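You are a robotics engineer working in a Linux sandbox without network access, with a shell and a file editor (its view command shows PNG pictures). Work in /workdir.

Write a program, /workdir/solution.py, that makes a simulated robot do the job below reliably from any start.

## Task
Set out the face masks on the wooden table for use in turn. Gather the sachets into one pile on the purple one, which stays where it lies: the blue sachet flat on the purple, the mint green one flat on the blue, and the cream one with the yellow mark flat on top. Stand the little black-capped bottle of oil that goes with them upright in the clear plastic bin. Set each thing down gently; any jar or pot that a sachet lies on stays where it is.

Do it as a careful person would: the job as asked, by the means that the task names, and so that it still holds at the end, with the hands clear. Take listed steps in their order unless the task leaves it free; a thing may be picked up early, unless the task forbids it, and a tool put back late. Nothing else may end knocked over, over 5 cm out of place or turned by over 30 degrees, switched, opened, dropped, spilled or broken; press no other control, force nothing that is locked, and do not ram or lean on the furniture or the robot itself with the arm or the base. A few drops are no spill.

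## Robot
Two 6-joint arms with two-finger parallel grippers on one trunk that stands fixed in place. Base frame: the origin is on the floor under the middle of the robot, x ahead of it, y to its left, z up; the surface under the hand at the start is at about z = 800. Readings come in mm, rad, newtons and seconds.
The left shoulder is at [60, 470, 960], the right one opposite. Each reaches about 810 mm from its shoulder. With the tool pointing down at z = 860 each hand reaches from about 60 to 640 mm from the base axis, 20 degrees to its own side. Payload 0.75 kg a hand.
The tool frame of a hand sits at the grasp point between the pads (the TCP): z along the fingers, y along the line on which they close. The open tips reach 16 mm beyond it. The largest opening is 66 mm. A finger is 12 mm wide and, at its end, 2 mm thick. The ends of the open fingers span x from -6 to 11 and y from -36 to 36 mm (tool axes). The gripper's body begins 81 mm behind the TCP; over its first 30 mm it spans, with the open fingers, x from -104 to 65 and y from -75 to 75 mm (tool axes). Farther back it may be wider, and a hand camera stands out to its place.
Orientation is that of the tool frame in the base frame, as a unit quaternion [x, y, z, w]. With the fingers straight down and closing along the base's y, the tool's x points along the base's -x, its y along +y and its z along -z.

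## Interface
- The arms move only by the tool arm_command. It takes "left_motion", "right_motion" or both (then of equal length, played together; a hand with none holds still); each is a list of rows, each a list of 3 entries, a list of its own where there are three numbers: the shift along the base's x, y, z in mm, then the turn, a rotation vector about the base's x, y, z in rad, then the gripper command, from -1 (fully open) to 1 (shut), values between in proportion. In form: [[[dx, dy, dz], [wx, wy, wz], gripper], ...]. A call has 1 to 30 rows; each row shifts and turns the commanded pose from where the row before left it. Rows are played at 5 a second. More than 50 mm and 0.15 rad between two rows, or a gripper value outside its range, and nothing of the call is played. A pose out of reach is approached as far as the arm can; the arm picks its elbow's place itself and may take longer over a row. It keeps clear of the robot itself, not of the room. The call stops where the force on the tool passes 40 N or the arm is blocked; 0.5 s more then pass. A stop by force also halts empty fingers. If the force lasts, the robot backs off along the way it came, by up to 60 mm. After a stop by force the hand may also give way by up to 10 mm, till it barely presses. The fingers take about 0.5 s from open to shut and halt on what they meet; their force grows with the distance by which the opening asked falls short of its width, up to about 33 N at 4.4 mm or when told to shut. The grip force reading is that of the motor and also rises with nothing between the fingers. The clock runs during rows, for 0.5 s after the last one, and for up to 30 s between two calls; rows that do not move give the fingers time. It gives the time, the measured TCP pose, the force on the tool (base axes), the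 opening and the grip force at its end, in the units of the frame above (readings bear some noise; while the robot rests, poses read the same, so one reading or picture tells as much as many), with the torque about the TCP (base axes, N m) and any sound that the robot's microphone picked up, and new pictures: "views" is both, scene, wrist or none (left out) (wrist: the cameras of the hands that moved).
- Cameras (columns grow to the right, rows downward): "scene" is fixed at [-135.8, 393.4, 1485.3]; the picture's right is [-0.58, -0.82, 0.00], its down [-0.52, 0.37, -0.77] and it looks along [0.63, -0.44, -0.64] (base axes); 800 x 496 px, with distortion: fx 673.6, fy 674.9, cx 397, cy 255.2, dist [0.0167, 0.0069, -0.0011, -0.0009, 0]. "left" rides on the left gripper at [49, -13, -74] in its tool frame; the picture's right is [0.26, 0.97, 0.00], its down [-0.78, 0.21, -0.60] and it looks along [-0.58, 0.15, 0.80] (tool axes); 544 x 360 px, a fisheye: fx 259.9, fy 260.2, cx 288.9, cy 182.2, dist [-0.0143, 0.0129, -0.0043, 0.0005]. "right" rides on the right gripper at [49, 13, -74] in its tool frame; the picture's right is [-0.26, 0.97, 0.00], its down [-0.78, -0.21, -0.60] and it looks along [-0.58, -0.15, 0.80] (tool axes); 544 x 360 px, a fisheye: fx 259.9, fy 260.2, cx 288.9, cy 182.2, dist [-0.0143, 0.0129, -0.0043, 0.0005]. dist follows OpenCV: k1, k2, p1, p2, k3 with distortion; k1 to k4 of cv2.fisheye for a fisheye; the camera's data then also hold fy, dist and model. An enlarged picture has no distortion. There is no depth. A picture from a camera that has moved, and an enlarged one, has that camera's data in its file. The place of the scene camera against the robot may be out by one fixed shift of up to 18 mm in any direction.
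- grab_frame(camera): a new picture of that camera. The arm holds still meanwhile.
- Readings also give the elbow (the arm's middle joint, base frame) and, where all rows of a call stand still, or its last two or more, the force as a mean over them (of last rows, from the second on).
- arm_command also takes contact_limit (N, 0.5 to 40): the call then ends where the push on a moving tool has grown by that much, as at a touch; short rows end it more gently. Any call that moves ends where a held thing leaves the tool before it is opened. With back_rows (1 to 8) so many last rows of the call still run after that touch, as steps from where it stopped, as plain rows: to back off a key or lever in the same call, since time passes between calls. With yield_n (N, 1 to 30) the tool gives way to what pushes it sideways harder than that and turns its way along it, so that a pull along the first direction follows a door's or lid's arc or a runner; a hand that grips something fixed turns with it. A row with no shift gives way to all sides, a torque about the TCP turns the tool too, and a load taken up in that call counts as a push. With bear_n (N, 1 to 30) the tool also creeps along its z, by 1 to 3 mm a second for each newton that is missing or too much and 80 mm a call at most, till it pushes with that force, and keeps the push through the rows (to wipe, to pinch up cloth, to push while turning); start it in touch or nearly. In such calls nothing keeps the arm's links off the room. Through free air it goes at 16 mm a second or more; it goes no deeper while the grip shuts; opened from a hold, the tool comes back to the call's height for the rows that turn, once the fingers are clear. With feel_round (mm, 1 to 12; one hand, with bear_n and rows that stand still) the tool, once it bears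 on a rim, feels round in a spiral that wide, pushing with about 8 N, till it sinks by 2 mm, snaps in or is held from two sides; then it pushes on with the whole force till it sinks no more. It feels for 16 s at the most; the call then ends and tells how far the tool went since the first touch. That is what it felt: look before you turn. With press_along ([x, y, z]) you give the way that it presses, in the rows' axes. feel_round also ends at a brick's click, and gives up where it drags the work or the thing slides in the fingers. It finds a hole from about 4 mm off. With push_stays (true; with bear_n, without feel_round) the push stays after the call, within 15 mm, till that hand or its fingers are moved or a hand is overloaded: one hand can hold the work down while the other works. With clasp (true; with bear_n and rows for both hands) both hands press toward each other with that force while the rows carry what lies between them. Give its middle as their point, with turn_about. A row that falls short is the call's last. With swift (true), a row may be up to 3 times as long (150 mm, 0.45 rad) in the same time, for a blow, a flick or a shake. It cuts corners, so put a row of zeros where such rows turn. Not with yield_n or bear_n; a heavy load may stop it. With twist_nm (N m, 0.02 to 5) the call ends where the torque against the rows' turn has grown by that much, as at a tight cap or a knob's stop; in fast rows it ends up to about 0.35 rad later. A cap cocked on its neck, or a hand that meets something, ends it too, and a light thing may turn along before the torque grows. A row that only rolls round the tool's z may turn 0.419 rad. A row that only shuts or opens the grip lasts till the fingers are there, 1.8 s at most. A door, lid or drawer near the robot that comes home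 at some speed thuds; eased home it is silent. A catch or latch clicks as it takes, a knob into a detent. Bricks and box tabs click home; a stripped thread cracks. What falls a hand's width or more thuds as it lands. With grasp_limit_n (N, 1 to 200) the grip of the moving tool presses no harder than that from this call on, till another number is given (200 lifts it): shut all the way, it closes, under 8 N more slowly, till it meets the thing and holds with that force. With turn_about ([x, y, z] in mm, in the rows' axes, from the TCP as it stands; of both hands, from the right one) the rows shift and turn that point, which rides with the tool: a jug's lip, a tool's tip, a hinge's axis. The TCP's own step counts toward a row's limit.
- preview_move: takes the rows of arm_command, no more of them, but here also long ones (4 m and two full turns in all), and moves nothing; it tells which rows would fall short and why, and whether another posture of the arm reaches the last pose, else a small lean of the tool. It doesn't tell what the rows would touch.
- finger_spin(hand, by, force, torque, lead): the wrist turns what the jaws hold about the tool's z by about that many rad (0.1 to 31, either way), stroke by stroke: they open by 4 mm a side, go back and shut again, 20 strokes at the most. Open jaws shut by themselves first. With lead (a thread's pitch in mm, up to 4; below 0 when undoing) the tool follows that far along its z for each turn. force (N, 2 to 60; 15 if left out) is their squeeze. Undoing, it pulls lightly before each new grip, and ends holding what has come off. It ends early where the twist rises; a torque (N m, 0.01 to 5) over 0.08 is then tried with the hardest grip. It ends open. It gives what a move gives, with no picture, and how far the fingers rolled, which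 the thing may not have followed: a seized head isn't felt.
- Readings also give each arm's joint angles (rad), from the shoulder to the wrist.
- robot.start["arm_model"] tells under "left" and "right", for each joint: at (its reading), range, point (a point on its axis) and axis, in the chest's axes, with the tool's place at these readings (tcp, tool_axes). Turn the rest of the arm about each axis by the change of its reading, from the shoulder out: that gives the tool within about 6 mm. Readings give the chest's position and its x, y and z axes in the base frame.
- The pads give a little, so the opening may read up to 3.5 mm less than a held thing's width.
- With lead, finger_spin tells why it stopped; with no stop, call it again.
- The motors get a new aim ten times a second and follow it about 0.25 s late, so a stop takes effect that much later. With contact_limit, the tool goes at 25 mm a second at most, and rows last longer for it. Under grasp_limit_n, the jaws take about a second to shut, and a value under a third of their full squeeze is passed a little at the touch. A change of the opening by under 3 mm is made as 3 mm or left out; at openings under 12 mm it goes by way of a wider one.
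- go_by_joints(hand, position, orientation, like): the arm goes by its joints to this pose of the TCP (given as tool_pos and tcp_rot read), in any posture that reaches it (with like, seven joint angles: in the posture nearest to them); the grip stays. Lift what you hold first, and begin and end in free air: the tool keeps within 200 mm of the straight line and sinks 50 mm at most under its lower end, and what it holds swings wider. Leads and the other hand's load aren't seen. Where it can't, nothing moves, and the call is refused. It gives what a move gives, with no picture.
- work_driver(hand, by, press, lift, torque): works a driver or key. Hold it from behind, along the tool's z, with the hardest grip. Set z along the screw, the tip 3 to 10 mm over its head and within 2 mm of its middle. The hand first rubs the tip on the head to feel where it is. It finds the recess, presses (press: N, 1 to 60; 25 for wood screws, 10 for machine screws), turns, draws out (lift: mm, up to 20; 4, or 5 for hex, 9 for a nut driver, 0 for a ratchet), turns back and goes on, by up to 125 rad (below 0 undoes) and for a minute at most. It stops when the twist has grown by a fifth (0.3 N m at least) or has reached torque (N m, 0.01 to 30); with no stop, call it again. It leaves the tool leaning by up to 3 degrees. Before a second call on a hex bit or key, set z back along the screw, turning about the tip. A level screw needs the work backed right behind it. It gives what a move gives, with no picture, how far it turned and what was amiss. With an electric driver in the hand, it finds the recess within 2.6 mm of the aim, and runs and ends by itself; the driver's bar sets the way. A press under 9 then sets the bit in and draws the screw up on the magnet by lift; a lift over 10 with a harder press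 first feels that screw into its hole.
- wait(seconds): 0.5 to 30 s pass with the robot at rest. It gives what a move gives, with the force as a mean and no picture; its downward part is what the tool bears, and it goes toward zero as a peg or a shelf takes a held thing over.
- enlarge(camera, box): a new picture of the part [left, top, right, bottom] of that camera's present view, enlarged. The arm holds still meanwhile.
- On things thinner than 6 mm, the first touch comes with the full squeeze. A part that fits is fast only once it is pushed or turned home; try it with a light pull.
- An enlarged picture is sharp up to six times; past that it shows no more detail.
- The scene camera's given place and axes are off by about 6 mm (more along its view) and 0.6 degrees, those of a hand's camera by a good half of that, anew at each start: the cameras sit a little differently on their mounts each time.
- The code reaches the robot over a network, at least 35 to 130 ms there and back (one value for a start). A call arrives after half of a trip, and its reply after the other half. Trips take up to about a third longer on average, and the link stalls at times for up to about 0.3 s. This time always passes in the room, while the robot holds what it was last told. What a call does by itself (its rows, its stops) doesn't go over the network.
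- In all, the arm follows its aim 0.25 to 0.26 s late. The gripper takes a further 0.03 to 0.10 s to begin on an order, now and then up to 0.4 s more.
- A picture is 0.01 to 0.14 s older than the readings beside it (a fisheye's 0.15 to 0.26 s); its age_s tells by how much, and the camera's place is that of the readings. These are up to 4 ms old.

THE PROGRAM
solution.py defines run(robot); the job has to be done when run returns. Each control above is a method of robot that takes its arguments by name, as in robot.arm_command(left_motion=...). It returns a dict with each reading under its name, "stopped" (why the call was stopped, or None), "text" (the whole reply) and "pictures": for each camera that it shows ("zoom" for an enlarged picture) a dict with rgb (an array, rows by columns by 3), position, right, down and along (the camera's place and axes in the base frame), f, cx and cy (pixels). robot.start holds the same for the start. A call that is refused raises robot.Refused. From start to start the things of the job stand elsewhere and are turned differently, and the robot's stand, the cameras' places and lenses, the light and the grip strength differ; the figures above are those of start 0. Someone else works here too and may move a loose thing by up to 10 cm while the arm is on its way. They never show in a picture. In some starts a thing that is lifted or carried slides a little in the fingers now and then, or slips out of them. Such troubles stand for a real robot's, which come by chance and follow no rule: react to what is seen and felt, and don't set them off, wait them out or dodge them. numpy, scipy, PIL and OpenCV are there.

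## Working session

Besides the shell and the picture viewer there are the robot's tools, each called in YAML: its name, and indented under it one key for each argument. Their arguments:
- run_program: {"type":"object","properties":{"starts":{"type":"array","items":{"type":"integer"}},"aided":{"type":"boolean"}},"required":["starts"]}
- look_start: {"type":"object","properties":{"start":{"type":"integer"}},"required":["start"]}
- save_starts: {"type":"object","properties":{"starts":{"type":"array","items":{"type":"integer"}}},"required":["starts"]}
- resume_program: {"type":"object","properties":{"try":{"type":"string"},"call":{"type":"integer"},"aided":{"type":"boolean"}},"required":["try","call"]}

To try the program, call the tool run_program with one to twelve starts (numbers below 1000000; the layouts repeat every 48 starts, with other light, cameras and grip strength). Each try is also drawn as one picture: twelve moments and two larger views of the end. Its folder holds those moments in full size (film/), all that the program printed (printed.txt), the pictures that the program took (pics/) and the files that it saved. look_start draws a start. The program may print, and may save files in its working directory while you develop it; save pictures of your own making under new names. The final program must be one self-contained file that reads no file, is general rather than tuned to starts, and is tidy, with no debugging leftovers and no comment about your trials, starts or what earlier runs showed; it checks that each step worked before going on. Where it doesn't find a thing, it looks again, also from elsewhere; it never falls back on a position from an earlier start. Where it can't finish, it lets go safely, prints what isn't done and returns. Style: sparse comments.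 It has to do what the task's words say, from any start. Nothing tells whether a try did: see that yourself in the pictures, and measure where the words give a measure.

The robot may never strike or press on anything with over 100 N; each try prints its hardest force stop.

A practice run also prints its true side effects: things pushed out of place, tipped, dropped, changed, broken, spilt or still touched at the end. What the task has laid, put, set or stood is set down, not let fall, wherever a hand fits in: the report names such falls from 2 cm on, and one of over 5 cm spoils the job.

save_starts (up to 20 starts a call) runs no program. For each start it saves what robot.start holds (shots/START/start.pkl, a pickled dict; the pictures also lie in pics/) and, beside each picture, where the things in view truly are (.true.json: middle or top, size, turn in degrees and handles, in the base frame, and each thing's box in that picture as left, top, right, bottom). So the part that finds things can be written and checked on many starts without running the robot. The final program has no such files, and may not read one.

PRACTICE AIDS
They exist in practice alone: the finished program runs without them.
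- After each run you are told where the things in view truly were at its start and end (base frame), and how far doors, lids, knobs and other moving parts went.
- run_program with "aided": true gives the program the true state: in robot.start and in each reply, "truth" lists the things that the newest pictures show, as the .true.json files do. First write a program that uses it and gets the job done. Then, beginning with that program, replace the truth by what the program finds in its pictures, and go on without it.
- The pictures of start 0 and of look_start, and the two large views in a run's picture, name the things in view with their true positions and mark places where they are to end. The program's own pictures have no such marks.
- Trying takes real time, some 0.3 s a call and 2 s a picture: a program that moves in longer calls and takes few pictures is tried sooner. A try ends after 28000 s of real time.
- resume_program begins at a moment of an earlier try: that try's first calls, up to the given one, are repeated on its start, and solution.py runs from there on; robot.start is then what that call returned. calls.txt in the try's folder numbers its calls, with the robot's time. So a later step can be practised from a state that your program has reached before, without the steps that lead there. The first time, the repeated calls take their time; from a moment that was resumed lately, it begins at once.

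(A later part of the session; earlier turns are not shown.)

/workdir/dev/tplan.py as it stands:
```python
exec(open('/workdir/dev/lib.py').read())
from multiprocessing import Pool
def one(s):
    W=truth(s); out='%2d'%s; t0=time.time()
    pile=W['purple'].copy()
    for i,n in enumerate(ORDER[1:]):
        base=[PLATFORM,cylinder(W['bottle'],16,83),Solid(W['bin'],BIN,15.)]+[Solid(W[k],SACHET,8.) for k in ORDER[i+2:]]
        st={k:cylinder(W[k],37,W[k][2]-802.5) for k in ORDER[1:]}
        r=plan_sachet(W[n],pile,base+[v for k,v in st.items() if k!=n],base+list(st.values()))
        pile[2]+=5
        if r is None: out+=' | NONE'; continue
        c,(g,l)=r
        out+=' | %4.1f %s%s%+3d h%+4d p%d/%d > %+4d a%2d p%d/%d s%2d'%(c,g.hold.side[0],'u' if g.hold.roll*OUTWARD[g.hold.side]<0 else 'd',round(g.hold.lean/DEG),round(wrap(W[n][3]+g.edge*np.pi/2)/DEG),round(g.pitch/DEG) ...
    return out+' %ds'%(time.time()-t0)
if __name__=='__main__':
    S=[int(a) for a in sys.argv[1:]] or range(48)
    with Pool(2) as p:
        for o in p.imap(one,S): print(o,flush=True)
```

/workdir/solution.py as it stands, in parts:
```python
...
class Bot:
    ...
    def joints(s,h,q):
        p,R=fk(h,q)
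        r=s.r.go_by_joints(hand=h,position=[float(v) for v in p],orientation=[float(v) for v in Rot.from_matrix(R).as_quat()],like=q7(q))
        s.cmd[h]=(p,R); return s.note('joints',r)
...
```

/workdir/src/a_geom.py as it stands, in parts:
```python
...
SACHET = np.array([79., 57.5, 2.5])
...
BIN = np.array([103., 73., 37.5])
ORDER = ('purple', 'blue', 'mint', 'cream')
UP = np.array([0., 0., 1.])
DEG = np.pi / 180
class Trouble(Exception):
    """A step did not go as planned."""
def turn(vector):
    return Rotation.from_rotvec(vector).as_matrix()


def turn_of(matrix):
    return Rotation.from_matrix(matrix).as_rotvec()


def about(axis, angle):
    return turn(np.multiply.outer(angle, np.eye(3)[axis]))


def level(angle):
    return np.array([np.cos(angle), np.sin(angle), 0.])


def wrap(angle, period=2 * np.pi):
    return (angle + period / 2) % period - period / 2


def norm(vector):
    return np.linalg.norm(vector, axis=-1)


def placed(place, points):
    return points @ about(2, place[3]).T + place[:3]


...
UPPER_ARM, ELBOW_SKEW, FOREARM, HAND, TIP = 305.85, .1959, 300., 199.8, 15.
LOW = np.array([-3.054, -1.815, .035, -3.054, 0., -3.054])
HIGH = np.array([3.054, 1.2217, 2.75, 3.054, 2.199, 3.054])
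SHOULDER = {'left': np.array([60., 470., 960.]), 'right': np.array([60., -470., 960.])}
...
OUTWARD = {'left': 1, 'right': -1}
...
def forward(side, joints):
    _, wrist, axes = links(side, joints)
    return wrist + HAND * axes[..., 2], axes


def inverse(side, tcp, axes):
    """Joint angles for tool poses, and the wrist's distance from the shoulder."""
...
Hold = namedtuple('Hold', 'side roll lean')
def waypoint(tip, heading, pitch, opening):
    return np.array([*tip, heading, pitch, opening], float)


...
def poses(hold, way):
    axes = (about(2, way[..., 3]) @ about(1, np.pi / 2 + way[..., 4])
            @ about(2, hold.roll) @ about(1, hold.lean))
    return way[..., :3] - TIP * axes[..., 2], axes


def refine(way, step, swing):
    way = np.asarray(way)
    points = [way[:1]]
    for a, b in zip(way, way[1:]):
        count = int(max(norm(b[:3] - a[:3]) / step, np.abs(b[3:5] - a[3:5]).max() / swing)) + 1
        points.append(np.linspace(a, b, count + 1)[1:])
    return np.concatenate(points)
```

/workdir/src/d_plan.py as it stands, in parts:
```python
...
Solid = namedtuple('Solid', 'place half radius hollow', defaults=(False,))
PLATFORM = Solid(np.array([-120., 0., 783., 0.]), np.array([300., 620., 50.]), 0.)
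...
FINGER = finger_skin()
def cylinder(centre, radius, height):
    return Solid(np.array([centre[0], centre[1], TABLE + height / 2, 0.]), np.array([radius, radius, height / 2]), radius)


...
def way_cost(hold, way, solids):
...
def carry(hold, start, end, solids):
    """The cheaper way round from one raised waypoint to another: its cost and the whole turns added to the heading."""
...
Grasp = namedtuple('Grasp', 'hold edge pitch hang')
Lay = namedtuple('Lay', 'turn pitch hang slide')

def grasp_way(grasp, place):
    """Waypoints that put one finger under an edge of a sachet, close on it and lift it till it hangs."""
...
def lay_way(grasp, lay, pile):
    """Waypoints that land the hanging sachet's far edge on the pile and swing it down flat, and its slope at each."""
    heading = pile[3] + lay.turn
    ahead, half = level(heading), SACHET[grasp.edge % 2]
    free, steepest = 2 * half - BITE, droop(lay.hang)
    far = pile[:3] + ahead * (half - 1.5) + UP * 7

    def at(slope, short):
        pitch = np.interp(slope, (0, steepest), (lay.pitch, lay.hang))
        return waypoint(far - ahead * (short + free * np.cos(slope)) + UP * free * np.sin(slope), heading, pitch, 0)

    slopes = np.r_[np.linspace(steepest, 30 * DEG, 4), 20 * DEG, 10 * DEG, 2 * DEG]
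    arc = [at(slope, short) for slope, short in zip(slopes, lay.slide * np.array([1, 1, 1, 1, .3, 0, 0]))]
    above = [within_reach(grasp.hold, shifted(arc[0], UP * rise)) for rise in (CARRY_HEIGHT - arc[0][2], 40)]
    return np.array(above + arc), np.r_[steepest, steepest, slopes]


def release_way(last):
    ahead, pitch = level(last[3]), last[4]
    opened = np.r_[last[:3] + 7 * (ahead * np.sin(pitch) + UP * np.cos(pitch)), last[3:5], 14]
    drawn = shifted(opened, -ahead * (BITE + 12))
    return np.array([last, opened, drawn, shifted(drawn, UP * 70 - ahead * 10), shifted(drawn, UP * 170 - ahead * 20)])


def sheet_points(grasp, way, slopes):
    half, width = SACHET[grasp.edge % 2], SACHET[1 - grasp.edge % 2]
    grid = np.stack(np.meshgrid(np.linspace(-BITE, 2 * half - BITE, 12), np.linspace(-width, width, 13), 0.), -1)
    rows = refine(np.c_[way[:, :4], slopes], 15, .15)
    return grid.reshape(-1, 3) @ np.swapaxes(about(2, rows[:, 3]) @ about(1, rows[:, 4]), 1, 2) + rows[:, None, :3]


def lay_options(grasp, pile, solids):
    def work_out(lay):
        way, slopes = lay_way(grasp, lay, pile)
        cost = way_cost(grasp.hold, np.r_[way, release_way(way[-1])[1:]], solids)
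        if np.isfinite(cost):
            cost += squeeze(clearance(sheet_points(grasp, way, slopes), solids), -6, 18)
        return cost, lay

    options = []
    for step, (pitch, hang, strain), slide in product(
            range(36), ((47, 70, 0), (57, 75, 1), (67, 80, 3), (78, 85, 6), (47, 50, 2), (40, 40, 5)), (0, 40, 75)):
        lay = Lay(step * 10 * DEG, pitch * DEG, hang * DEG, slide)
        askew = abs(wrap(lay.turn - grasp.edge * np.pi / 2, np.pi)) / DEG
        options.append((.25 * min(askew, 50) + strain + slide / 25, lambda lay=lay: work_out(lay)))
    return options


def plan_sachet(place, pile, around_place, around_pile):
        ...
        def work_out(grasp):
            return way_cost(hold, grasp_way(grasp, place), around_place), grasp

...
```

```bash
cd /workdir/src && python - <<'E'
s=open('a_geom.py').read()
s=s.replace('''def about(axis, angle):
    return turn(np.multiply.outer(angle, np.eye(3)[axis]))
''','''def about(axis, angle):
    i, j = (axis + 1) % 3, (axis + 2) % 3
    matrix = np.zeros(np.shape(angle) + (3, 3))
    matrix[..., axis, axis] = 1
    matrix[..., i, i] = matrix[..., j, j] = np.cos(angle)
    matrix[..., j, i] = np.sin(angle)
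    matrix[..., i, j] = -np.sin(angle)
    return matrix
''')
open('a_geom.py','w').write(s)
s=open('d_plan.py').read()
s=s.replace("Lay = namedtuple('Lay', 'turn pitch hang slide')","Lay = namedtuple('Lay', 'turn pitch hang slide last_slope')")
s=s.replace("slopes = np.r_[np.linspace(steepest, 30 * DEG, 4), 20 * DEG, 10 * DEG, 2 * DEG]","slopes = np.r_[np.linspace(steepest, 30 * DEG, 4), np.linspace(30 * DEG, lay.last_slope, 4)[1:]]")
s=s.replace("pitch = np.interp(slope, (0, steepest), (lay.pitch, lay.hang))","pitch = np.interp(slope, (30 * DEG, steepest), (lay.pitch, lay.hang))")
s=s.replace('''    for step, (pitch, hang, strain), slide in product(
            range(36), ((47, 70, 0), (57, 75, 1), (67, 80, 3), (78, 85, 6), (47, 50, 2), (40, 40, 5)), (0, 40, 75)):
        lay = Lay(step * 10 * DEG, pitch * DEG, hang * DEG, slide)
        askew = abs(wrap(lay.turn - grasp.edge * np.pi / 2, np.pi)) / DEG
        options.append((.25 * min(askew, 50) + strain + slide / 25, lambda lay=lay: work_out(lay)))
''','''    pitches = (47, 70, 0), (57, 75, 1), (67, 80, 3), (78, 85, 6), (47, 50, 2), (57, 57, 2), (38, 40, 5)
    for step, (pitch, hang, strain), slide, slope in product(range(36), pitches, (0, 40, 75), (2, 14)):
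        lay = Lay(step * 10 * DEG, pitch * DEG, hang * DEG, slide, slope * DEG)
        askew = abs(wrap(lay.turn - grasp.edge * np.pi / 2, np.pi)) / DEG
        options.append((.25 * min(askew, 50) + strain + slide / 25 + slope / 5, lambda lay=lay: work_out(lay)))
''')
s=s.replace('''        way, slopes = lay_way(grasp, lay, pile)
        cost = way_cost(grasp.hold, np.r_[way, release_way(way[-1])[1:]], solids)
''','''        way, slopes = lay_way(grasp, lay, pile)
        cost = way_cost(grasp.hold, way[-1:], solids)
        if np.isfinite(cost):
            cost = way_cost(grasp.hold, np.r_[way, release_way(way[-1])[1:]], solids)
''')
open('d_plan.py','w').write(s)
E
cat > b_arm.py <<'E'


# ---------------------------------------------------------------- moving an arm

class Arm:
    """One arm. `error` is the shift and the turn about the TCP from its readings to where pictures show the hand."""

    def __init__(self, robot, side):
        self.robot, self.side, self.reading = robot, side, robot.start
        self.error, self.opening = np.zeros(6), 66.
        self.anchor()

    def anchor(self):
        self.aim, self.trend, self.bias = self.read_pose(), np.zeros(6), np.zeros((2, 6))

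    def read(self, name):
        return np.array(self.reading[f'{self.side}_{name}'], float)

    def read_pose(self):
        return self.read('tool_pos'), Rotation.from_quat(self.read('tcp_rot')).as_matrix()

    def true_pose(self):
        tcp, axes = self.read_pose()
        return tcp + self.error[:3], turn(self.error[3:]) @ axes

    @property
    def joints(self):
        return np.delete(self.read('joint angles'), 2)

    def lag(self, q):
        """How far friction and weight leave each joint from its command, given the way it last moved."""
        reach = UPPER_ARM * np.sin(q[1] + ELBOW_SKEW) + FOREARM * np.sin(q[1] + q[2])
        rising = np.array([-3.5, 4, -2, -7, -6, -7]) / 1000 + self.bias[0]
        falling = np.array([3.5, .1 * reach, 14, 7, 6, 7]) / 1000 + self.bias[1]
        return (rising * (1 + self.trend) + falling * (1 - self.trend)) / 2

    def play(self, aims, openings, **options):
        for first in range(0, len(aims), 30):
            rows = []
            for (tcp, axes), opening in zip(aims[first:first + 30], openings[first:]):
                rows.append([(tcp - self.aim[0]).tolist(), turn_of(axes @ self.aim[1].T).tolist(), float(1 - opening / 33)])
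                self.aim, self.opening = (tcp, axes), opening
            self.reading = self.robot.arm_command(**{self.side + '_motion': rows}, **options)
            if self.reading['stopped'] or 'out of reach' in self.reading['text']:
                self.anchor()
                raise Trouble(f"the {self.side} arm stopped: {self.reading['stopped'] or 'out of reach'}")

    def follow(self, path, openings, **options):
        aims, widths, before, (tcp, axes) = [], [], self.joints, self.aim
        for q, opening in zip(path, openings):
            self.trend, before = np.clip(self.trend + (q - before) / .002, -1, 1), q
            goal, goal_axes = forward(self.side, q - self.lag(q))
            swing = turn_of(goal_axes @ axes.T)
            count = int(max(norm(goal - tcp) / 48, norm(swing) / .145)) + 1
            aims += [(tcp + (goal - tcp) * t, turn(swing * t) @ axes) for t in np.arange(1, count + 1) / count]
            widths += [opening] * count
            tcp, axes = goal, goal_axes
        self.play(aims, widths, **options)

    def settle(self, q):
        goal, goal_axes = forward(self.side, q)
        for _ in range(2):
            tcp, axes = forward(self.side, self.joints)
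            if norm(tcp - goal) < 1.8 and norm(turn_of(axes @ goal_axes.T)) < .02:
                break
            miss = np.clip(self.joints - q, -.015, .015)
            self.bias += .7 * miss * [self.trend > .9, self.trend < -.9]
            self.follow([q], [self.opening])

    def solve(self, hold, way):
        tcp, axes = poses(hold, way)
        tcp, axes = tcp - self.error[:3], turn(-self.error[3:]) @ axes
        for _ in range(12):
            joints, span = inverse(self.side, tcp, axes)
            far = span > 601
            if not far.any():
                break
            # Out of reach: point the hand a little more away from the shoulder, and give up a little distance.
            outward = (tcp - SHOULDER[self.side]) / norm(tcp - SHOULDER[self.side])[:, None] * far[:, None]
            tcp, axes = tcp - .4 * outward, turn(.02 * np.cross(axes[..., 2], outward)) @ axes
        if span.max() > 604 or (joints < LOW).any() or (joints > HIGH).any():
            raise Trouble(f'the {self.side} arm cannot take up a planned pose')
        return joints

    def go(self, hold, way, step=12., exact=False, **options):
        """Goes along waypoints, the first being about where the hand is."""
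        way = refine(way, step, step / 200)
        path = self.solve(hold, way)
        if np.abs(np.diff(np.r_[[self.joints], path], axis=0)).max() > .6:
            raise Trouble(f'the {self.side} wrist would have to flip')
        self.follow(path[1:], way[1:, 5], **options)
        if exact:
            self.settle(path[-1])

    def swing(self, goal, opening):
        """Goes by the joints."""
        count = int(np.abs(goal - self.joints).max() / .09) + 2
        self.bias[:] = 0
        self.follow(np.linspace(self.joints, goal, count)[1:], np.linspace(self.opening, opening, count)[1:])

    def grip(self, opening, rows=4, **options):
        self.play([self.aim] * rows, np.linspace(self.opening, opening, rows + 1)[1:], **options)

    def shoot(self, box=None):
        self.robot.wait(seconds=.5)
        reply = self.robot.enlarge(camera=self.side, box=box) if box else self.robot.grab_frame(camera=self.side)
        return Shot(reply['pictures']['zoom' if box else self.side], self)
E
cat > c_vision.py <<'E'


# ---------------------------------------------------------------- seeing

# Colours as log(R/G), log(B/G), counted from the table's wood.
HUES = {'purple': (.04, .50), 'blue': (-.222, .52), 'mint': (-.255, .32), 'cream': (-.12, .20)}
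GREY = np.array([-.10, .32])


def project(camera, points):
    x, y, z = np.moveaxis((points - camera['position']) @ np.c_[camera['right'], camera['down'], camera['along']], -1, 0)
    dist = camera.get('dist')
    if camera.get('model') == 'fisheye':
        radius = np.hypot(x, y) + 1e-9
        angle = np.arctan2(radius, z)
        scale = angle * np.polyval([*dist[3::-1], 1], angle ** 2) / radius
    else:
        scale = 1 / np.maximum(z, 1)
        if dist is not None and len(dist):
            scale = scale * np.polyval([dist[1], dist[0], 1], np.minimum((x * x + y * y) * scale ** 2, 2))
    return np.stack([camera['f'] * x * scale + camera['cx'], camera.get('fy', camera['f']) * y * scale + camera['cy']], -1)


def sample(image, pixels):
    count = pixels.size // 2
    rows = np.zeros((count // 1000 + 1, 1000, 2), np.float32)
    rows.reshape(-1, 2)[:count] = np.clip(pixels.reshape(-1, 2), -9, 9999)
    values = cv2.remap(image, rows, None, cv2.INTER_LINEAR).reshape(-1, *image.shape[2:])
    return values[:count].reshape(pixels.shape[:-1] + image.shape[2:])


def outline(half, corner, spacing):
    """Points on the straight sides of a rounded rectangle, and their outward normals."""
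    points, normals = [], []
    for axis, sign in product((0, 1), (1, -1)):
        normal, along = sign * np.eye(3)[1 - axis], np.eye(3)[axis]
        for t in np.linspace(-1, 1, int(2 * (half[axis] - corner) / spacing) + 1):
            points.append(normal * half + along * t * (half[axis] - corner))
            normals.append(normal)
    return np.array(points), np.array(normals)


EDGE, EDGE_NORMAL = outline(SACHET, 11, 5.7)
FACE = np.stack(np.meshgrid(np.linspace(-72, 72, 13), np.linspace(-50, 50, 9), 0.), -1).reshape(-1, 3)


class Shot:
    """A picture. `error` is the shift and the turn about `pivot` from the camera's given place to its true one."""

    def __init__(self, camera, arm=None):
        self.camera, self.members = camera, {}
        self.pivot = arm.read_pose()[0] if arm else np.array(camera['position'], float)
        self.error = arm.error.copy() if arm else np.zeros(6)
        self.doubt = np.repeat((8., .06) if arm else (10., .008), 3)
        self.rgb = cv2.GaussianBlur(camera['rgb'].astype(np.float32), (0, 0), .7) + 1
        hue = np.log(self.rgb[..., ::2] / self.rgb[..., 1:2])
        smooth = cv2.blur(hue, (5, 5))
        wood = (smooth[..., 0] - smooth[..., 1] > .25) & (smooth[..., 0] < .22) & (self.rgb[..., 1] > 25)
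        if wood.mean() < .005:
            raise Trouble('a picture shows no table')
        self.hue = hue - np.median(smooth[wood], 0)
        self.light = self.rgb[..., 1] / np.median(self.rgb[..., 1][wood])
        self.clear = np.ones(wood.shape, np.float32)
        if camera.get('model') == 'fisheye':
            row, column = np.indices(wood.shape)
            self.clear[np.hypot(column - camera['cx'], row - camera['cy']) > 1.05 * camera['f']] = 0
        if arm:
            tcp, axes = arm.read_pose()
            finger = FINGER * [1.1, 1, 1] + [0, arm.read('width') / 2, 0]
            for sign in (1, -1):
                self.blank(project(camera, finger * [1, sign, 1] @ axes.T + tcp), 4)

    def blank(self, pixels, margin):
        hull = cv2.convexHull(np.clip(pixels, -3000, 3000).reshape(-1, 2).astype(np.int32))
        cv2.fillConvexPoly(self.clear, hull, 0)
        cv2.polylines(self.clear, [hull], True, 0, 2 * margin)

    def member(self, name):
        """How well each pixel has that sachet's colour, which its print draws towards grey."""
        if name not in self.members:
            offset, fade = self.hue - HUES[name], GREY - HUES[name]
            share = np.clip(offset @ fade / (fade @ fade), -.5, .35)
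            match = np.clip((.11 - norm(offset - share[..., None] * fade)) / .06, 0, 1)
            self.members[name] = (match * np.clip((self.light - .25) / .15, 0, 1)).astype(np.float32)
        return self.members[name]

    def pixels(self, points, error=None):
        error = self.error if error is None else error
        return project(self.camera, (points - self.pivot - error[:3]) @ turn(error[3:]) + self.pivot)

    @property
    def eye(self):
        return turn(self.error[3:]) @ (self.camera['position'] - self.pivot) + self.pivot + self.error[:3]

    def covered(self, points, sachets, name=None):
        """Which points lie behind one of the other sachets."""
        eye, hidden = self.eye, np.zeros(points.shape[:-1], bool)
        for other, place in sachets.items():
            if other != name:
                share = (place[2] - eye[2]) / (points[..., 2] - eye[2])
                local = (eye + share[..., None] * (points - eye) - place[:3]) @ about(2, place[3])
                hidden |= (share > 0) & (share < 1) & (np.abs(local[..., :2]) < SACHET[:2] + 3).all(-1)
        return hidden

    def profiles(self, points, normals, offsets):
        """Pixels on short lines across an outline, with the outline's own pixels and normals in the picture."""
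        at = self.pixels(points)
        along = self.pixels(points + np.cross(normals, UP)) - at
        along /= norm(along)[:, None] + 1e-9
        across = along[:, ::-1] * [1, -1]
        across *= np.sign(((self.pixels(points + normals) - at) * across).sum(1))[:, None]
        lines = at[:, None] + offsets[:, None] * across[:, None]
        return lines[:, :, None] + np.array([[-1], [0], [1]]) * along[:, None, None], at, across

    def sachet_edges(self, name, sachets, reach):
        """Points of the sachet's outline that show within `reach` pixels of their place, their pixels and normals."""
        points, half = placed(sachets[name], EDGE), 6
        offsets = np.arange(-reach - half / 2, reach + half / 2 + .1, .5)
        lines, at, across = self.profiles(points, EDGE_NORMAL @ about(2, sachets[name][3]).T, offsets)
        total = np.pad(sample(self.member(name), lines).mean(2).cumsum(1), ((0, 0), (1, 0)))
        step = (2 * total[:, half:-half] - total[:, :-2 * half] - total[:, 2 * half:]) / half
        start = np.argmax(step - .15 * np.abs(offsets[half:1 - half]) / reach, 1)
        each = np.arange(len(points))
        window = lines[each[:, None], start[:, None] + np.arange(2 * half)]
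        colour = sample(self.rgb, window).mean(2)
        inside, outside = colour[:, :2].mean(1), colour[:, -2:].mean(1)
        change = inside - outside
        share = ((colour - outside[:, None]) * change[:, None]).sum(-1) / (norm(change)[:, None] ** 2 + 1e-6)
        found = offsets[start] - .25 + np.clip(share, 0, 1).sum(1) / 2
        behind_robot = (outside[:, 1] < .45 * inside[:, 1]) & (outside[:, 2] > .85 * outside[:, 1])
        good = ((step[each, start] > .45) & (sample(self.clear, window).min((1, 2)) > .99)
                & ~behind_robot & ~self.covered(points, sachets, name))
        return EDGE[good], (at + found[:, None] * across)[good], across[good]

    def align(self, sachets, span=.13):
        """Turns the camera to where the sachets' colours roughly match."""
        eye, camera, angles = self.eye, self.camera, np.linspace(-span, span, 21)
        errors = []
        for a, b in product(angles, angles):
            swing = turn(a * camera['right'] + b * camera['down'])
            errors.append(np.r_[swing @ (self.pivot + self.error[:3] - eye) + eye - self.pivot,
                                turn_of(swing @ turn(self.error[3:]))])
        scores = np.zeros(len(errors))
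        for name, place in sachets.items():
            for pattern, weight in ((FACE, 1), ((EDGE + 8 * EDGE_NORMAL)[::2], -.7)):
                points = placed(place, pattern)
                points = points[~self.covered(points, sachets, name)]
                pixels = np.array([self.pixels(points, error) for error in errors])
                votes = (sample(self.member(name), pixels) - .3) * sample(self.clear, pixels)
                scores += weight * votes.sum(1) / len(pattern)
        self.error = errors[np.argmax(scores)]


def adjust(shots, sachets, loose=(), reaches=(14, 8, 4, 3)):
    """Fits the cameras' errors and the places of the `loose` sachets to the outlines.

    Returns for each sachet how many points of its outline fit."""
    first = np.concatenate([np.zeros(6 * len(shots))] + [sachets[name][[0, 1, 3]] for name in loose])
    doubt = np.concatenate([shot.doubt for shot in shots] + [[60, 60, 1]] * len(loose))

    def misses(values):
        for name, (x, y, yaw) in zip(loose, values[6 * len(shots):].reshape(-1, 3)):
            sachets[name] = np.array([x, y, sachets[name][2], yaw])
        for shot, error in zip(shots, values[:6 * len(shots)].reshape(-1, 6)):
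            shot.error = error.copy()
        return [((shot.pixels(placed(sachets[name], points)) - pixels) * normals).sum(1)
                for shot, name, (points, pixels, normals) in edges]

    def residuals(values):
        miss, soft = np.concatenate(misses(values)), reach / 5
        return np.r_[np.sign(miss) * soft * np.sqrt(np.log1p((miss / soft) ** 2)), (values - first) / doubt]

    values = np.concatenate([shot.error for shot in shots] + [first[6 * len(shots):]])
    for reach in reaches:
        edges = [(shot, name, shot.sachet_edges(name, sachets, reach)) for shot in shots for name in sachets]
        values = least_squares(residuals, values, x_scale=doubt, max_nfev=25).x
    fitting = dict.fromkeys(sachets, 0)
    for (_, name, _), miss in zip(edges, misses(values)):
        fitting[name] += int((np.abs(miss) < 1.2).sum())
    return fitting
E
cat > /workdir/dev/hook.py <<'E'


import pickle as _pk, time as _time, traceback as _tb
class _Tap:
    def __init__(s, robot):
        s._r = robot; s.start = robot.start; s.Refused = robot.Refused; s.log = []; s.n = 0; s.truth = robot.start.get('truth')
    def mark(s, tag, **kw): s.log.append(dict(call='mark', tag=tag, n=s.n, **kw))
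    def __getattr__(s, name):
        f = getattr(s._r, name)
        def call(**kw):
            r = f(**kw); s.n += 1
            d = {k: v for k, v in r.items() if k != 'pictures'}
            d['pictures'] = {c: {k: v for k, v in p.items() if k != 'rgb'} for c, p in (r.get('pictures') or {}).items()}
            d.update(call=name, kw=kw, n=s.n); s.log.append(d)
            if r.get('truth'): s.truth = r['truth']
            return r
        return call
_run = run
def run(robot):
    global TAP
    np.set_printoptions(suppress=True, precision=2, linewidth=200)
    TAP = _Tap(robot)
    try: _run(TAP)
    except Exception: print(_tb.format_exc()[-900:])
    finally: _pk.dump(TAP.log, open('log.pkl', 'wb'))
E
cat > /workdir/dev/x1.py <<'E'


def name_truth(T):
    o={}; S=sorted({(tuple(t['centre']),t['yaw']) for t in T if t['name']=='face mask sachet' and 'centre' in t and 'yaw' in t})
    for c,y in S:
        n='blue' if c[2]>880 else 'purple' if c[2]<820 else 'mint' if 'cream' in o else 'cream'
        o[n]=np.array([c[0],c[1],c[2]+.5,np.radians(y+90)])
    for t in T:
        if 'centre' not in t: continue
        if t['name']=='oil dropper bottle': o['bottle']=np.array([*t['centre'],0.])
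        if t['name']=='clear organiser bin': o['bin']=np.array([*t['centre'],np.radians(t['yaw']+90)])
    return o
def run(robot):
    W=name_truth(robot.start['truth']); S={k:W[k] for k in ORDER}
    arms={h:Arm(robot,h) for h in SHOULDER}
    def post(h,x,y,z,head,pitch): return inverse(h,*poses(Hold(h,0,0),waypoint([x,y*OUTWARD[h],z],head*DEG*OUTWARD[h],pitch*DEG,66)))[0]
    PARK={h:post(h,290,540,1090,15,80) for h in SHOULDER}
    def look(A,tag,loose=(),held=None):
        sh=A.shoot()
        if held is not None: sh.blank(sh.pixels(held),10)
        sh.align(S); fit=adjust([sh],S,loose); A.error=sh.error
        TAP.mark('look',name=tag,side=A.side,q=A.joints,e=sh.error,fit=fit,S=dict(S),trend=A.trend.copy())
    def true(A,tag,near):
        T=[t for t in TAP.truth if t['name']=='face mask sachet' and 'centre' in t]
        TAP.mark('true',name=tag,T=T,pose=A.true_pose())
    arms['left'].swing(PARK['left'],66)
    for h,views in (('right',[(330,230,1100,-35,100),(420,160,1060,-35,95)]),('left',[(350,280,1100,-35,100),(430,160,1060,-35,95)])):
        A=arms[h]
        for v in views:
            A.swing(post(h,*v),66); A.error[:]=0; look(A,'survey')
        A.swing(PARK[h],66)
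        if h=='right': robot.grab_frame(camera='scene')
    st={k:cylinder(W[k],37,W[k][2]-802.5) for k in ORDER[1:]}
    pile=W['purple'].copy()
    for i,n in enumerate(ORDER[1:]):
        base=[PLATFORM,cylinder(W['bottle'],16,83),Solid(W['bin'],BIN,15.)]+[Solid(W[k],SACHET,8.) for k in ORDER[i+2:]]
        allsol=base+list(st.values())
        r=plan_sachet(W[n],pile,base+[v for k,v in st.items() if k!=n],allsol)
        if r is None: print(n,'no plan'); continue
        c,(g,l)=r; hold=g.hold; A=arms[hold.side]
        desc='%4.1f %s%s%+3d h%+4d p%d/%d > %+4d a%2d p%d/%d s%2d z%d'%(c,g.hold.side[0],'u' if g.hold.roll*OUTWARD[g.hold.side]<0 else 'd',round(g.hold.lean/DEG),round(wrap(W[n][3]+g.edge*np.pi/2)/DEG),round(g.pitch/DEG),round(g.hang/DEG),round(wrap(pile[3]+l.turn)/DEG),round(abs(wrap(l.turn-g.edge*np.pi/2,np.pi))/DEG),round(l.pitch/DEG),round(l.hang/DEG),l.slide,round(l.last_slope/DEG))
        TAP.mark('plan',name=n,desc=desc)
        try:
            K=grasp_way(g,S[n]); A.error[:]=0
            A.swing(A.solve(hold,K[:1])[0],46); look(A,'stage')
            A.go(hold,K[0:2]); look(A,'near')
            A.go(hold,K[1:3],exact=True); look(A,'edge')
            A.go(hold,K[2:4],8,exact=True)
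            A.go(hold,K[3:5],3); A.grip(0,5); del S[n]
            K[4,5]=0
            A.go(hold,K[4:8])
            Lw,sl=lay_way(g,l,pile)
            way=carry(hold,K[-1],Lw[0],allsol)[1]; Lw[:,3]+=way[-1,3]-Lw[0,3]
            A.go(hold,way,20); A.error[:]=0
            look(A,'over',held=sheet_points(g,Lw[:1],sl[:1])); true(A,'over',0)
            A.go(hold,Lw[0:2],exact=True); look(A,'hover',held=sheet_points(g,Lw[1:2],sl[1:2])); true(A,'hover',0)
            A.go(hold,Lw[1:],8,exact=True); robot.grab_frame(camera=A.side); true(A,'down',0)
            Rw=release_way(Lw[-1]); A.go(hold,Rw[:2],6); A.go(hold,Rw[1:3],5); A.go(hold,Rw[2:],15); robot.grab_frame(camera=A.side); true(A,'done',0)
            T=[t for t in TAP.truth if t['name']=='face mask sachet' and 'corners' in t]
            t=min(T,key=lambda t:norm(np.array(t['centre'])-pile[:3]-[0,0,30])) if T else None
            if t:
                C=np.array(t['corners'],float); e=max((C[1]-C[0],C[2]-C[1]),key=norm); yaw=np.arctan2(e[1],e[0]); want=Lw[-1,3]-g.edge*np.pi/2
                print(n,desc,'| off',((np.array(t['centre'])-pile[:3])@about(2,Lw[-1,3])).round(),'yaw %d'%(wrap(yaw-want,np.pi)/DEG))
                S[n]=np.r_[t['centre'][:2],pile[2]+5,yaw]
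            else: print(n,desc,'not seen')
        except Trouble as e:
            print(n,desc,'TROUBLE',e); return
        pile[2]+=5
        A.swing(PARK[A.side],66)
E
cd /workdir; cat > dev/mk.sh <<'E'
#!/bin/bash
cd /workdir; cat src/[a-y]_*.py "$@" dev/hook.py > solution.py; python -m py_compile solution.py
E
chmod +x dev/mk.sh; dev/mk.sh dev/x1.py; export OMP_NUM_THREADS=1 OPENBLAS_NUM_THREADS=1; timeout 570 python dev/tplan.py 0 1 2 3 4 6 12 21 28 29
```

```text
 0 | 46.0 ld-20 h  +0 p25/48 >  +36 a30 p67/80 s 0 | 11.4 lu +0 h -90 p25/70 >  -84 a 0 p57/75 s 0 |  4.2 lu +0 h -90 p25/70 >  -84 a 0 p47/70 s 0 16s
 1 | 25.5 ru +0 h +90 p25/70 >  +42 a30 p47/50 s40 | 15.7 lu +0 h -90 p25/70 >  -18 a30 p57/57 s 0 | 13.1 lu +0 h -90 p25/70 >  -18 a30 p57/57 s 0 16s
 2 | 36.7 ld-20 h  +0 p25/48 >  +21 a20 p67/80 s40 |  9.9 lu-20 h -90 p25/70 >  -89 a 0 p67/80 s 0 |  8.3 lu-20 h -90 p25/70 >  -89 a 0 p57/75 s 0 17s
 3 | 22.3 lu +0 h -90 p39/48 >   -2 a10 p57/57 s 0 |  9.5 lu +0 h -90 p25/70 >   -2 a10 p57/57 s 0 |  6.3 lu +0 h -90 p25/70 >   -2 a10 p57/57 s 0 13s
 4 | 25.2 lu +0 h -90 p39/48 >  -39 a 0 p57/57 s 0 | 17.8 lu-20 h -90 p25/70 >  -79 a40 p57/57 s 0 |  6.8 lu +0 h -90 p25/70 >  -39 a 0 p57/57 s40 14s
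 6 | 32.9 ld +0 h  +0 p25/48 >   +3 a10 p57/57 s 0 | 11.9 lu +0 h -90 p25/70 >  -97 a 0 p57/75 s 0 |  4.4 lu +0 h -90 p25/70 >  -97 a 0 p57/75 s 0 16s
12 | 26.7 ru +0 h +90 p25/70 >  +54 a60 p57/57 s40 | 25.7 lu-20 h -90 p25/70 >  -96 a90 p47/70 s 0 |  5.6 lu +0 h -90 p25/70 >   -6 a 0 p57/57 s 0 19s
21 | 37.0 lu +0 h -90 p39/48 >  -58 a60 p57/57 s 0 | 10.2 lu-20 h -90 p25/70 > -118 a 0 p67/80 s 0 |  8.6 lu-20 h -90 p25/70 > -118 a 0 p57/75 s 0 17s
28 | 14.9 ru +0 h +90 p25/70 >  +84 a10 p38/40 s40 | 50.9 ld-20 h  +0 p25/70 >  -16 a 0 p38/40 s75 | 28.5 rd-20 h  +0 p39/70 >  -16 a 0 p47/50 s 0 8s
29 | 26.0 ru +0 h +90 p25/70 >  +34 a10 p38/40 s40 | 21.1 lu-38 h -90 p25/70 > -116 a20 p67/80 s 0 | 16.7 lu +0 h -90 p25/70 >  -66 a70 p47/50 s40 15s
```

run_program:
  starts: [0,1,3,4,21,29]
  aided: true

```text
start 0: the program ran to its end; ended at 200 s after 109 calls; force stops 0; side effects: mask cucumber is still touched; face mask sachet was let fall 4 cm into its place; picture: runs/012_start0/film.png
truly, at the start (base frame, mm): oil dropper bottle middle [400.0, 64.0, 840.0], turned -90.0 degrees; face mask sachet middle [370.0, -76.0, 897.0], turned -90.0 degrees; face mask sachet middle [520.0, 162.0, 802.0], turned 96.0 degrees; face mask sachet middle [580.0, 274.0, 855.0], turned -90.0 degrees; face mask sachet middle [380.0, 204.0, 855.0], turned -90.0 degrees; cotton bud pot middle [370.0, -76.0, 847.0], turned -90.0 degrees; lid middle [400.0, 64.0, 874.0], turned -90.0 degrees; clear organiser bin middle [521.0, -115.0, 837.0], turned -176.0 degrees; clay mask jar middle [380.0, 204.0, 825.0], turned -90.0 degrees
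truly, at the end (base frame, mm): oil dropper bottle middle [400.0, 64.0, 840.0], turned -90.0 degrees; clear organiser bin top [521.0, -115.0, 803.0], turned -176.0 degrees; face mask sachet middle [511.0, 86.0, 805.0]; face mask sachet middle [520.0, 162.0, 802.0], turned 96.0 degrees; face mask sachet middle [586.0, 264.0, 852.0]; face mask sachet middle [510.0, 142.0, 810.0]; face cream jar middle [580.0, 274.0, 825.0], turned -90.0 degrees; lid middle [380.0, 204.0, 848.0], turned -90.0 degrees; clay mask jar middle [380.0, 204.0, 825.0], turned -90.0 degrees; lid middle [400.0, 64.0, 874.0], turned -90.0 degrees; cotton bud pot middle [372.0, -78.0, 847.0], turned -89.0 degrees; clear organiser bin middle [521.0, -115.0, 837.0], turned -176.0 degrees
blue 46.0 ld-20 h  +0 p25/48 >  +36 a30 p67/80 s 0 z14 | off [-46. -50.   4.] yaw -87
mint 11.4 lu +0 h -90 p25/70 >  -84 a 0 p57/75 s 0 z14 | off [ 67. -15.  -2.] yaw -57
cream  4.2 lu +0 h -90 p25/70 >  -84 a 0 p47/70 s 0 z14 TROUBLE the left arm stopped: stopped in row 1 (left hand): the held thing left the tool; the commanded pose is now the measured one

start 1: the program ran to its end; ended at 61 s after 32 calls; force stops 0; side effects: mask blueberry was dropped, not set down; picture: runs/012_start1/film.png
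truly, at the start (base frame, mm): oil dropper bottle middle [400.0, 49.0, 840.0], turned -90.0 degrees; clear organiser bin top [535.0, -164.0, 803.0], turned 178.0 degrees; face mask sachet middle [370.0, -91.0, 897.0], turned -90.0 degrees; face mask sachet middle [559.0, 69.0, 802.0], turned -168.0 degrees; face mask sachet middle [580.0, 259.0, 855.0], turned -90.0 degrees; face mask sachet middle [380.0, 189.0, 855.0], turned -90.0 degrees; clay mask jar middle [380.0, 189.0, 825.0], turned -90.0 degrees; lid middle [400.0, 49.0, 874.0], turned -90.0 degrees; cotton bud pot middle [370.0, -91.0, 847.0], turned -90.0 degrees; face cream jar middle [580.0, 259.0, 825.0], turned -90.0 degrees; clear organiser bin middle [535.0, -164.0, 837.0], turned 178.0 degrees
truly, at the end (base frame, mm): oil dropper bottle middle [400.0, 49.0, 840.0], turned -90.0 degrees; face mask sachet middle [337.0, -260.0, 802.0]; face mask sachet middle [559.0, 69.0, 802.0], turned -168.0 degrees; face mask sachet middle [580.0, 259.0, 855.0], turned -90.0 degrees; face mask sachet middle [380.0, 189.0, 855.0], turned -90.0 degrees; cotton bud pot middle [370.0, -91.0, 847.0], turned -90.0 degrees; lid middle [400.0, 49.0, 874.0], turned -90.0 degrees; clear organiser bin middle [535.0, -164.0, 837.0], turned 178.0 degrees; clay mask jar middle [380.0, 189.0, 825.0], turned -90.0 degrees
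truly, parts that move: dial turns from 0 (shut) to 355 (open) degrees: 0 at the start, 0 to 0 on the way, 0 at the end
blue 25.5 ru +0 h +90 p25/70 >  +42 a30 p47/50 s40 z14 TROUBLE the right arm stopped: stopped in row 1 (right hand): the held thing left the tool; the commanded pose is now the measured one

start 3: the program ran to its end; ended at 196 s after 113 calls; force stops 0; side effects: none; picture: runs/012_start3/film.png
truly, at the start (base frame, mm): oil dropper bottle middle [350.0, 66.0, 840.0], turned -90.0 degrees; clear organiser bin top [451.0, -131.0, 803.0], turned 4.0 degrees; face mask sachet middle [320.0, -74.0, 897.0], turned -90.0 degrees; face mask sachet middle [555.0, 116.0, 802.0], turned -172.0 degrees; face mask sachet middle [530.0, 276.0, 855.0], turned -90.0 degrees; face mask sachet middle [330.0, 206.0, 855.0], turned -90.0 degrees; clay mask jar middle [330.0, 206.0, 825.0], turned -90.0 degrees; cotton bud pot middle [320.0, -74.0, 847.0], turned -90.0 degrees; lid middle [350.0, 66.0, 874.0], turned -90.0 degrees; clear organiser bin middle [451.0, -131.0, 837.0], turned 4.0 degrees
truly, at the end (base frame, mm): oil dropper bottle middle [350.0, 66.0, 840.0], turned -90.0 degrees; clear organiser bin top [451.0, -131.0, 803.0], turned 4.0 degrees; face mask sachet middle [320.0, -86.0, 894.0]; face mask sachet middle [555.0, 116.0, 802.0], turned -172.0 degrees; face mask sachet middle [566.0, 111.0, 807.0]; face mask sachet middle [331.0, 199.0, 853.0]; lid middle [530.0, 276.0, 848.0], turned -90.0 degrees
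blue 22.3 lu +0 h -90 p39/48 >   -2 a10 p57/57 s 0 z14 | off [-228. -210.   92.] yaw -86
mint  9.5 lu +0 h -90 p25/70 >   -2 a10 p57/57 s 0 z14 | off [11. -5. -0.] yaw 0
cream  6.3 lu +0 h -90 p25/70 >   -2 a10 p57/57 s 0 z2 | off [11. -5. -6.] yaw 0

start 4: the program ran to its end; ended at 170 s after 96 calls; force stops 0; side effects: mask honey was dropped, not set down; face mask sachet was let fall 16 cm into its place; picture: runs/012_start4/film.png
truly, at the start (base frame, mm): oil dropper bottle middle [450.0, 66.0, 840.0], turned -90.0 degrees; clear organiser bin top [564.0, -148.0, 803.0], turned -175.0 degrees; face mask sachet middle [420.0, -74.0, 897.0], turned -90.0 degrees; face mask sachet middle [615.0, 119.0, 802.0], turned 141.0 degrees; face mask sachet middle [630.0, 276.0, 855.0], turned -90.0 degrees; face mask sachet middle [430.0, 206.0, 855.0], turned -90.0 degrees; clay mask jar middle [430.0, 206.0, 825.0], turned -90.0 degrees; lid middle [450.0, 66.0, 874.0], turned -90.0 degrees; cotton bud pot middle [420.0, -74.0, 847.0], turned -90.0 degrees; face cream jar middle [630.0, 276.0, 825.0], turned -90.0 degrees; clear organiser bin middle [564.0, -148.0, 837.0], turned -175.0 degrees
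truly, at the end (base frame, mm): oil dropper bottle middle [450.0, 66.0, 840.0], turned -90.0 degrees; clear organiser bin top [564.0, -148.0, 803.0], turned -175.0 degrees; face mask sachet middle [420.0, -86.0, 894.0]; face mask sachet middle [615.0, 119.0, 802.0], turned 141.0 degrees; face mask sachet middle [614.0, 105.0, 807.0]; face mask sachet middle [548.0, 111.0, 809.0]; lid middle [450.0, 66.0, 874.0], turned -90.0 degrees; lid middle [430.0, 206.0, 848.0], turned -90.0 degrees; lid middle [630.0, 273.0, 848.0], turned -90.0 degrees; clay mask jar middle [430.0, 206.0, 825.0], turned -90.0 degrees; face cream jar middle [630.0, 273.0, 825.0], turned -90.0 degrees; cotton bud pot middle [420.0, -75.0, 847.0], turned -90.0 degrees; clear organiser bin middle [564.0, -148.0, 837.0], turned -175.0 degrees
truly, parts that move: dial turns from 0 (shut) to 355 (open) degrees: 0 at the start, 0 to 0 on the way, 0 at the end
blue 25.2 lu +0 h -90 p39/48 >  -39 a 0 p57/57 s 0 z14 | off [ -23. -282.   92.] yaw -51
mint 17.8 lu-20 h -90 p25/70 >  -79 a40 p57/57 s 0 z14 | off [14. -4. -0.] yaw 0
cream  6.8 lu +0 h -90 p25/70 >  -39 a 0 p57/57 s40 z14 TROUBLE the left arm stopped: stopped in row 9 (left hand): the held thing left the tool; the commanded pose is now the measured one

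start 21: the program ran to its end; ended at 61 s after 32 calls; force stops 0; side effects: face mask sachet was let fall 3 cm into its place; picture: runs/012_start21/film.png
truly, at the start (base frame, mm): oil dropper bottle middle [400.0, 69.0, 840.0], turned -90.0 degrees; clear organiser bin top [527.0, -109.0, 803.0], turned 2.0 degrees; face mask sachet middle [370.0, -71.0, 897.0], turned -90.0 degrees; face mask sachet middle [536.0, 114.0, 802.0], turned 62.0 degrees; face mask sachet middle [580.0, 279.0, 855.0], turned -90.0 degrees; face mask sachet middle [380.0, 209.0, 855.0], turned -90.0 degrees; cotton bud pot middle [370.0, -71.0, 847.0], turned -90.0 degrees; lid middle [400.0, 69.0, 874.0], turned -90.0 degrees; clear organiser bin middle [527.0, -109.0, 837.0], turned 2.0 degrees; clay mask jar middle [380.0, 209.0, 825.0], turned -90.0 degrees; face cream jar middle [580.0, 279.0, 825.0], turned -90.0 degrees
truly, at the end (base frame, mm): oil dropper bottle middle [400.0, 69.0, 840.0], turned -90.0 degrees; clear organiser bin top [527.0, -109.0, 803.0], turned 2.0 degrees; face mask sachet middle [354.0, -92.0, 892.0]; face mask sachet middle [536.0, 114.0, 802.0], turned 62.0 degrees; face mask sachet middle [580.0, 279.0, 855.0], turned -90.0 degrees; face mask sachet middle [380.0, 209.0, 855.0], turned -90.0 degrees; cotton bud pot middle [370.0, -71.0, 847.0], turned -90.0 degrees; lid middle [400.0, 69.0, 874.0], turned -90.0 degrees; clear organiser bin middle [527.0, -109.0, 837.0], turned 2.0 degrees; clay mask jar middle [380.0, 209.0, 825.0], turned -90.0 degrees; face cream jar middle [580.0, 279.0, 825.0], turned -90.0 degrees
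blue 37.0 lu +0 h -90 p39/48 >  -58 a60 p57/57 s 0 z14 TROUBLE the left arm stopped: stopped in row 9 (left hand): the held thing left the tool; the commanded pose is now the measured one

start 29: the program ran to its end; ended at 165 s after 96 calls; force stops 0; side effects: mask honey was dropped, not set down; face mask sachet was let fall 11 cm into its place; picture: runs/012_start29/film.png
truly, at the start (base frame, mm): oil dropper bottle middle [450.0, 49.0, 840.0], turned -90.0 degrees; clear organiser bin top [556.0, -184.0, 803.0], turned 178.0 degrees; face mask sachet middle [420.0, -91.0, 897.0], turned -90.0 degrees; face mask sachet middle [618.0, 62.0, 802.0], turned 44.0 degrees; face mask sachet middle [630.0, 259.0, 855.0], turned -90.0 degrees; face mask sachet middle [430.0, 189.0, 855.0], turned -90.0 degrees; cotton bud pot middle [420.0, -91.0, 847.0], turned -90.0 degrees; lid middle [450.0, 49.0, 874.0], turned -90.0 degrees; clay mask jar middle [430.0, 189.0, 825.0], turned -90.0 degrees; clear organiser bin middle [556.0, -184.0, 837.0], turned 178.0 degrees; face cream jar middle [630.0, 259.0, 825.0], turned -90.0 degrees
truly, at the end (base frame, mm): oil dropper bottle middle [450.0, 49.0, 840.0], turned -90.0 degrees; clear organiser bin top [556.0, -184.0, 803.0], turned 178.0 degrees; face mask sachet middle [619.0, 57.0, 807.0]; face mask sachet middle [618.0, 62.0, 802.0], turned 44.0 degrees; face mask sachet middle [616.0, 58.0, 811.0]; face mask sachet middle [337.0, 132.0, 802.0]; lid middle [430.0, 189.0, 848.0], turned -90.0 degrees; clay mask jar middle [430.0, 189.0, 825.0], turned -90.0 degrees; lid middle [450.0, 49.0, 874.0], turned -90.0 degrees; lid middle [631.0, 257.0, 848.0], turned -91.0 degrees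; face cream jar middle [631.0, 257.0, 825.0], turned -91.0 degrees; cotton bud pot middle [420.0, -91.0, 847.0], turned -90.0 degrees; dial middle [0.0, -720.0, 868.0], turned to 0.0 degrees (shut 0.0, open 355.0); kitchen timer middle [0.0, -720.0, 837.0], turned -170.0 degrees
truly, parts that move: dial turns from 0 (shut) to 355 (open) degrees: 0 at the start, 0 to 0 on the way, 0 at the end
blue 26.0 ru +0 h +90 p25/70 >  +34 a10 p38/40 s40 z14 | off [11.  1.  4.] yaw 3
mint 21.1 lu-38 h -90 p25/70 > -116 a20 p67/80 s 0 z14 | off [ 4. -0.  4.] yaw 1
cream 16.7 lu +0 h -90 p25/70 >  -66 a70 p47/50 s40 z2 TROUBLE the left arm stopped: stopped in row 18 (left hand): the held thing left the tool; the commanded pose is now the measured one
```

```bash
cd /workdir; cat >> dev/lib.py <<'E'
def rundir(n,s): return f'/workdir/runs/{int(n):03d}_start{s}'
def load(n,s): return pickle.load(open(rundir(n,s)+'/log.pkl','rb'))
def pic(n,s,rec,key=None):
    key=key or list(rec['pictures'])[0]
    f=glob.glob(rundir(n,s)+'/pics/%03d_*.png'%rec['n']); f=[x for x in f if key in x] or f
    c=dict(rec['pictures'][key]); c['rgb']=cv2.imread(f[0])[:,:,::-1].copy(); return c
class FakeArm(Arm):
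    def __init__(s,side,reading,error=None): s.side=side; s.reading=reading; s.error=np.zeros(6) if error is None else error
def shots_of(n,s):
    L=load(n,s); out=[]; last=None
    for i,r in enumerate(L):
        if 'left_tool_pos' in r: last=r
        if r['call'] in('grab_frame','enlarge'):
            nx=L[i+1] if i+1<len(L) and L[i+1]['call']=='mark' else {}
            out.append((r,last,nx))
    return out
E
cat > /tmp/a.py <<'E'
exec(open('/workdir/dev/lib.py').read())
for s in (0,1,3,4,21,29):
    L=load(12,s); print('start',s)
    for i,r in enumerate(L):
        if r['call']=='mark' and r['tag']=='look' and s in (3,1): print('  ',r['n'],r['name'],r['side'],r['e'][:3].round(0),(r['e'][3:]/DEG).round(1),list(r['fit'].values()))
        if r.get('grasp') or (r['call']=='arm_command' and len(r['kw'].get('left_motion',r['kw'].get('right_motion')))==5 and r['kw'].get('left_motion',r['kw'].get('right_motion'))[-1][2]==1 and r['kw'].get('left_motion',r['kw'].get('right_motion'))[0][2]<1):
            h='left' if 'left_motion' in r['kw'] else 'right'; print('   shut',r['n'],r['time'],r[h+'_width'],r[h+'_finger_force'])
        if r.get('stopped'):
            h='left' if 'left_motion' in r['kw'] else 'right'; print('   STOP',r['n'],r['time'],r[h+'_tool_pos'],r[h+'_width'],r[h+'_finger_force'],[l for l in r['text'].split('\n') if 'sound' in l or 'hear' in l])
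E
python /tmp/a.py
```

```text
start 0
   shut 31 66.2 1.4 32.9
   shut 65 126.0 0.0 25.9
   shut 98 178.1 1.4 32.9
   STOP 109 199.4 [511.5, 211.5, 855.2] 0.0 23.1 []
start 1
   4 survey right [0. 0. 0.] [0. 0. 0.] [48, 49, 0, 0]
   7 survey right [0. 0. 0.] [0. 0. 0.] [31, 45, 0, 12]
   12 survey left [0. 0. 0.] [0. 0. 0.] [72, 0, 79, 63]
   15 survey left [-1. -1.  3.] [ 1.3 -1.4 -2.2] [82, 28, 52, 49]
   19 stage right [ -5.   1. -12.] [-1.7 -0.8  2. ] [51, 62, 64, 80]
   22 near right [ -6.   3. -11.] [-1.4 -0.9  2.4] [42, 59, 37, 68]
   27 edge right [-7.  2. -9.] [-1.1 -0.5  2.7] [0, 38, 20, 57]
   shut 30 55.9 1.6 33.3
   STOP 32 61.0 [385.7, -113.2, 1056.4] 0.0 25.5 []
start 3
   4 survey right [0. 0. 0.] [0. 0. 0.] [38, 49, 0, 0]
   7 survey right [-2.  6.  1.] [-0.6 -1.9 -0.2] [25, 51, 0, 19]
   12 survey left [0. 0. 0.] [0. 0. 0.] [65, 0, 82, 66]
   15 survey left [0. 0. 0.] [0. 0. 0.] [82, 29, 63, 33]
   19 stage left [-8. -4. -5.] [ 1.6 -0.7 -0.8] [0, 73, 0, 2]
   22 near left [-9. -6. -5.] [ 1.5 -0.5 -1.5] [0, 56, 0, 0]
   27 edge left [0. 0. 0.] [0. 0. 0.] [17, 40, 0, 0]
   shut 31 53.6 0.0 19.9
   35 over left [-2. -2.  3.] [ 0.2 -2.4  0.8] [80, 0, 16]
   40 hover left [0. 0. 0.] [0. 0. 0.] [52, 0, 6]
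   52 stage left [ -8.  -6. -10.] [ 3.3  1.7 -1.4] [54, 63, 0, 0]
   55 near left [-10.  -6. -10.] [ 3.   1.8 -2. ] [44, 59, 0, 0]
   60 edge left [0. 0. 0.] [0. 0. 0.] [0, 50, 0, 0]
   shut 64 107.6 1.5 24.5
   68 over left [-1. -3.  3.] [ 0.2 -2.1  0.7] [82, 15, 0]
   72 hover left [0. 0. 0.] [0. 0. 0.] [53, 6, 0]
   84 stage left [-14.  -3. -14.] [ 2.1  0.1 -1.7] [4, 62, 0, 73]
   87 near left [-15.  -6. -11.] [ 1.8  0.1 -2.3] [0, 46, 0, 64]
   92 edge left [0. 0. 0.] [0. 0. 0.] [0, 23, 0, 32]
   shut 97 162.5 0.0 19.6
   101 over left [-4.  2.  7.] [-0.8 -2.7  1. ] [25, 0, 52]
   106 hover left [-8. -2.  7.] [-0.6 -4.5  0.5] [17, 0, 32]
start 4
   shut 30 55.1 0.0 17.8
   shut 62 111.7 0.9 11.1
   shut 94 162.4 0.7 24.5
   STOP 96 169.6 [539.0, 166.2, 1041.2] 0.0 18.1 []
start 21
   shut 31 58.2 1.5 32.9
   STOP 32 61.0 [373.2, -29.6, 1019.6] 0.0 23.3 []
start 29
   shut 30 52.7 1.7 33.4
   shut 63 106.9 0.6 32.3
   shut 95 160.7 0.8 31.2
   STOP 96 165.3 [422.3, 217.4, 1031.3] 0.0 22.5 []
```

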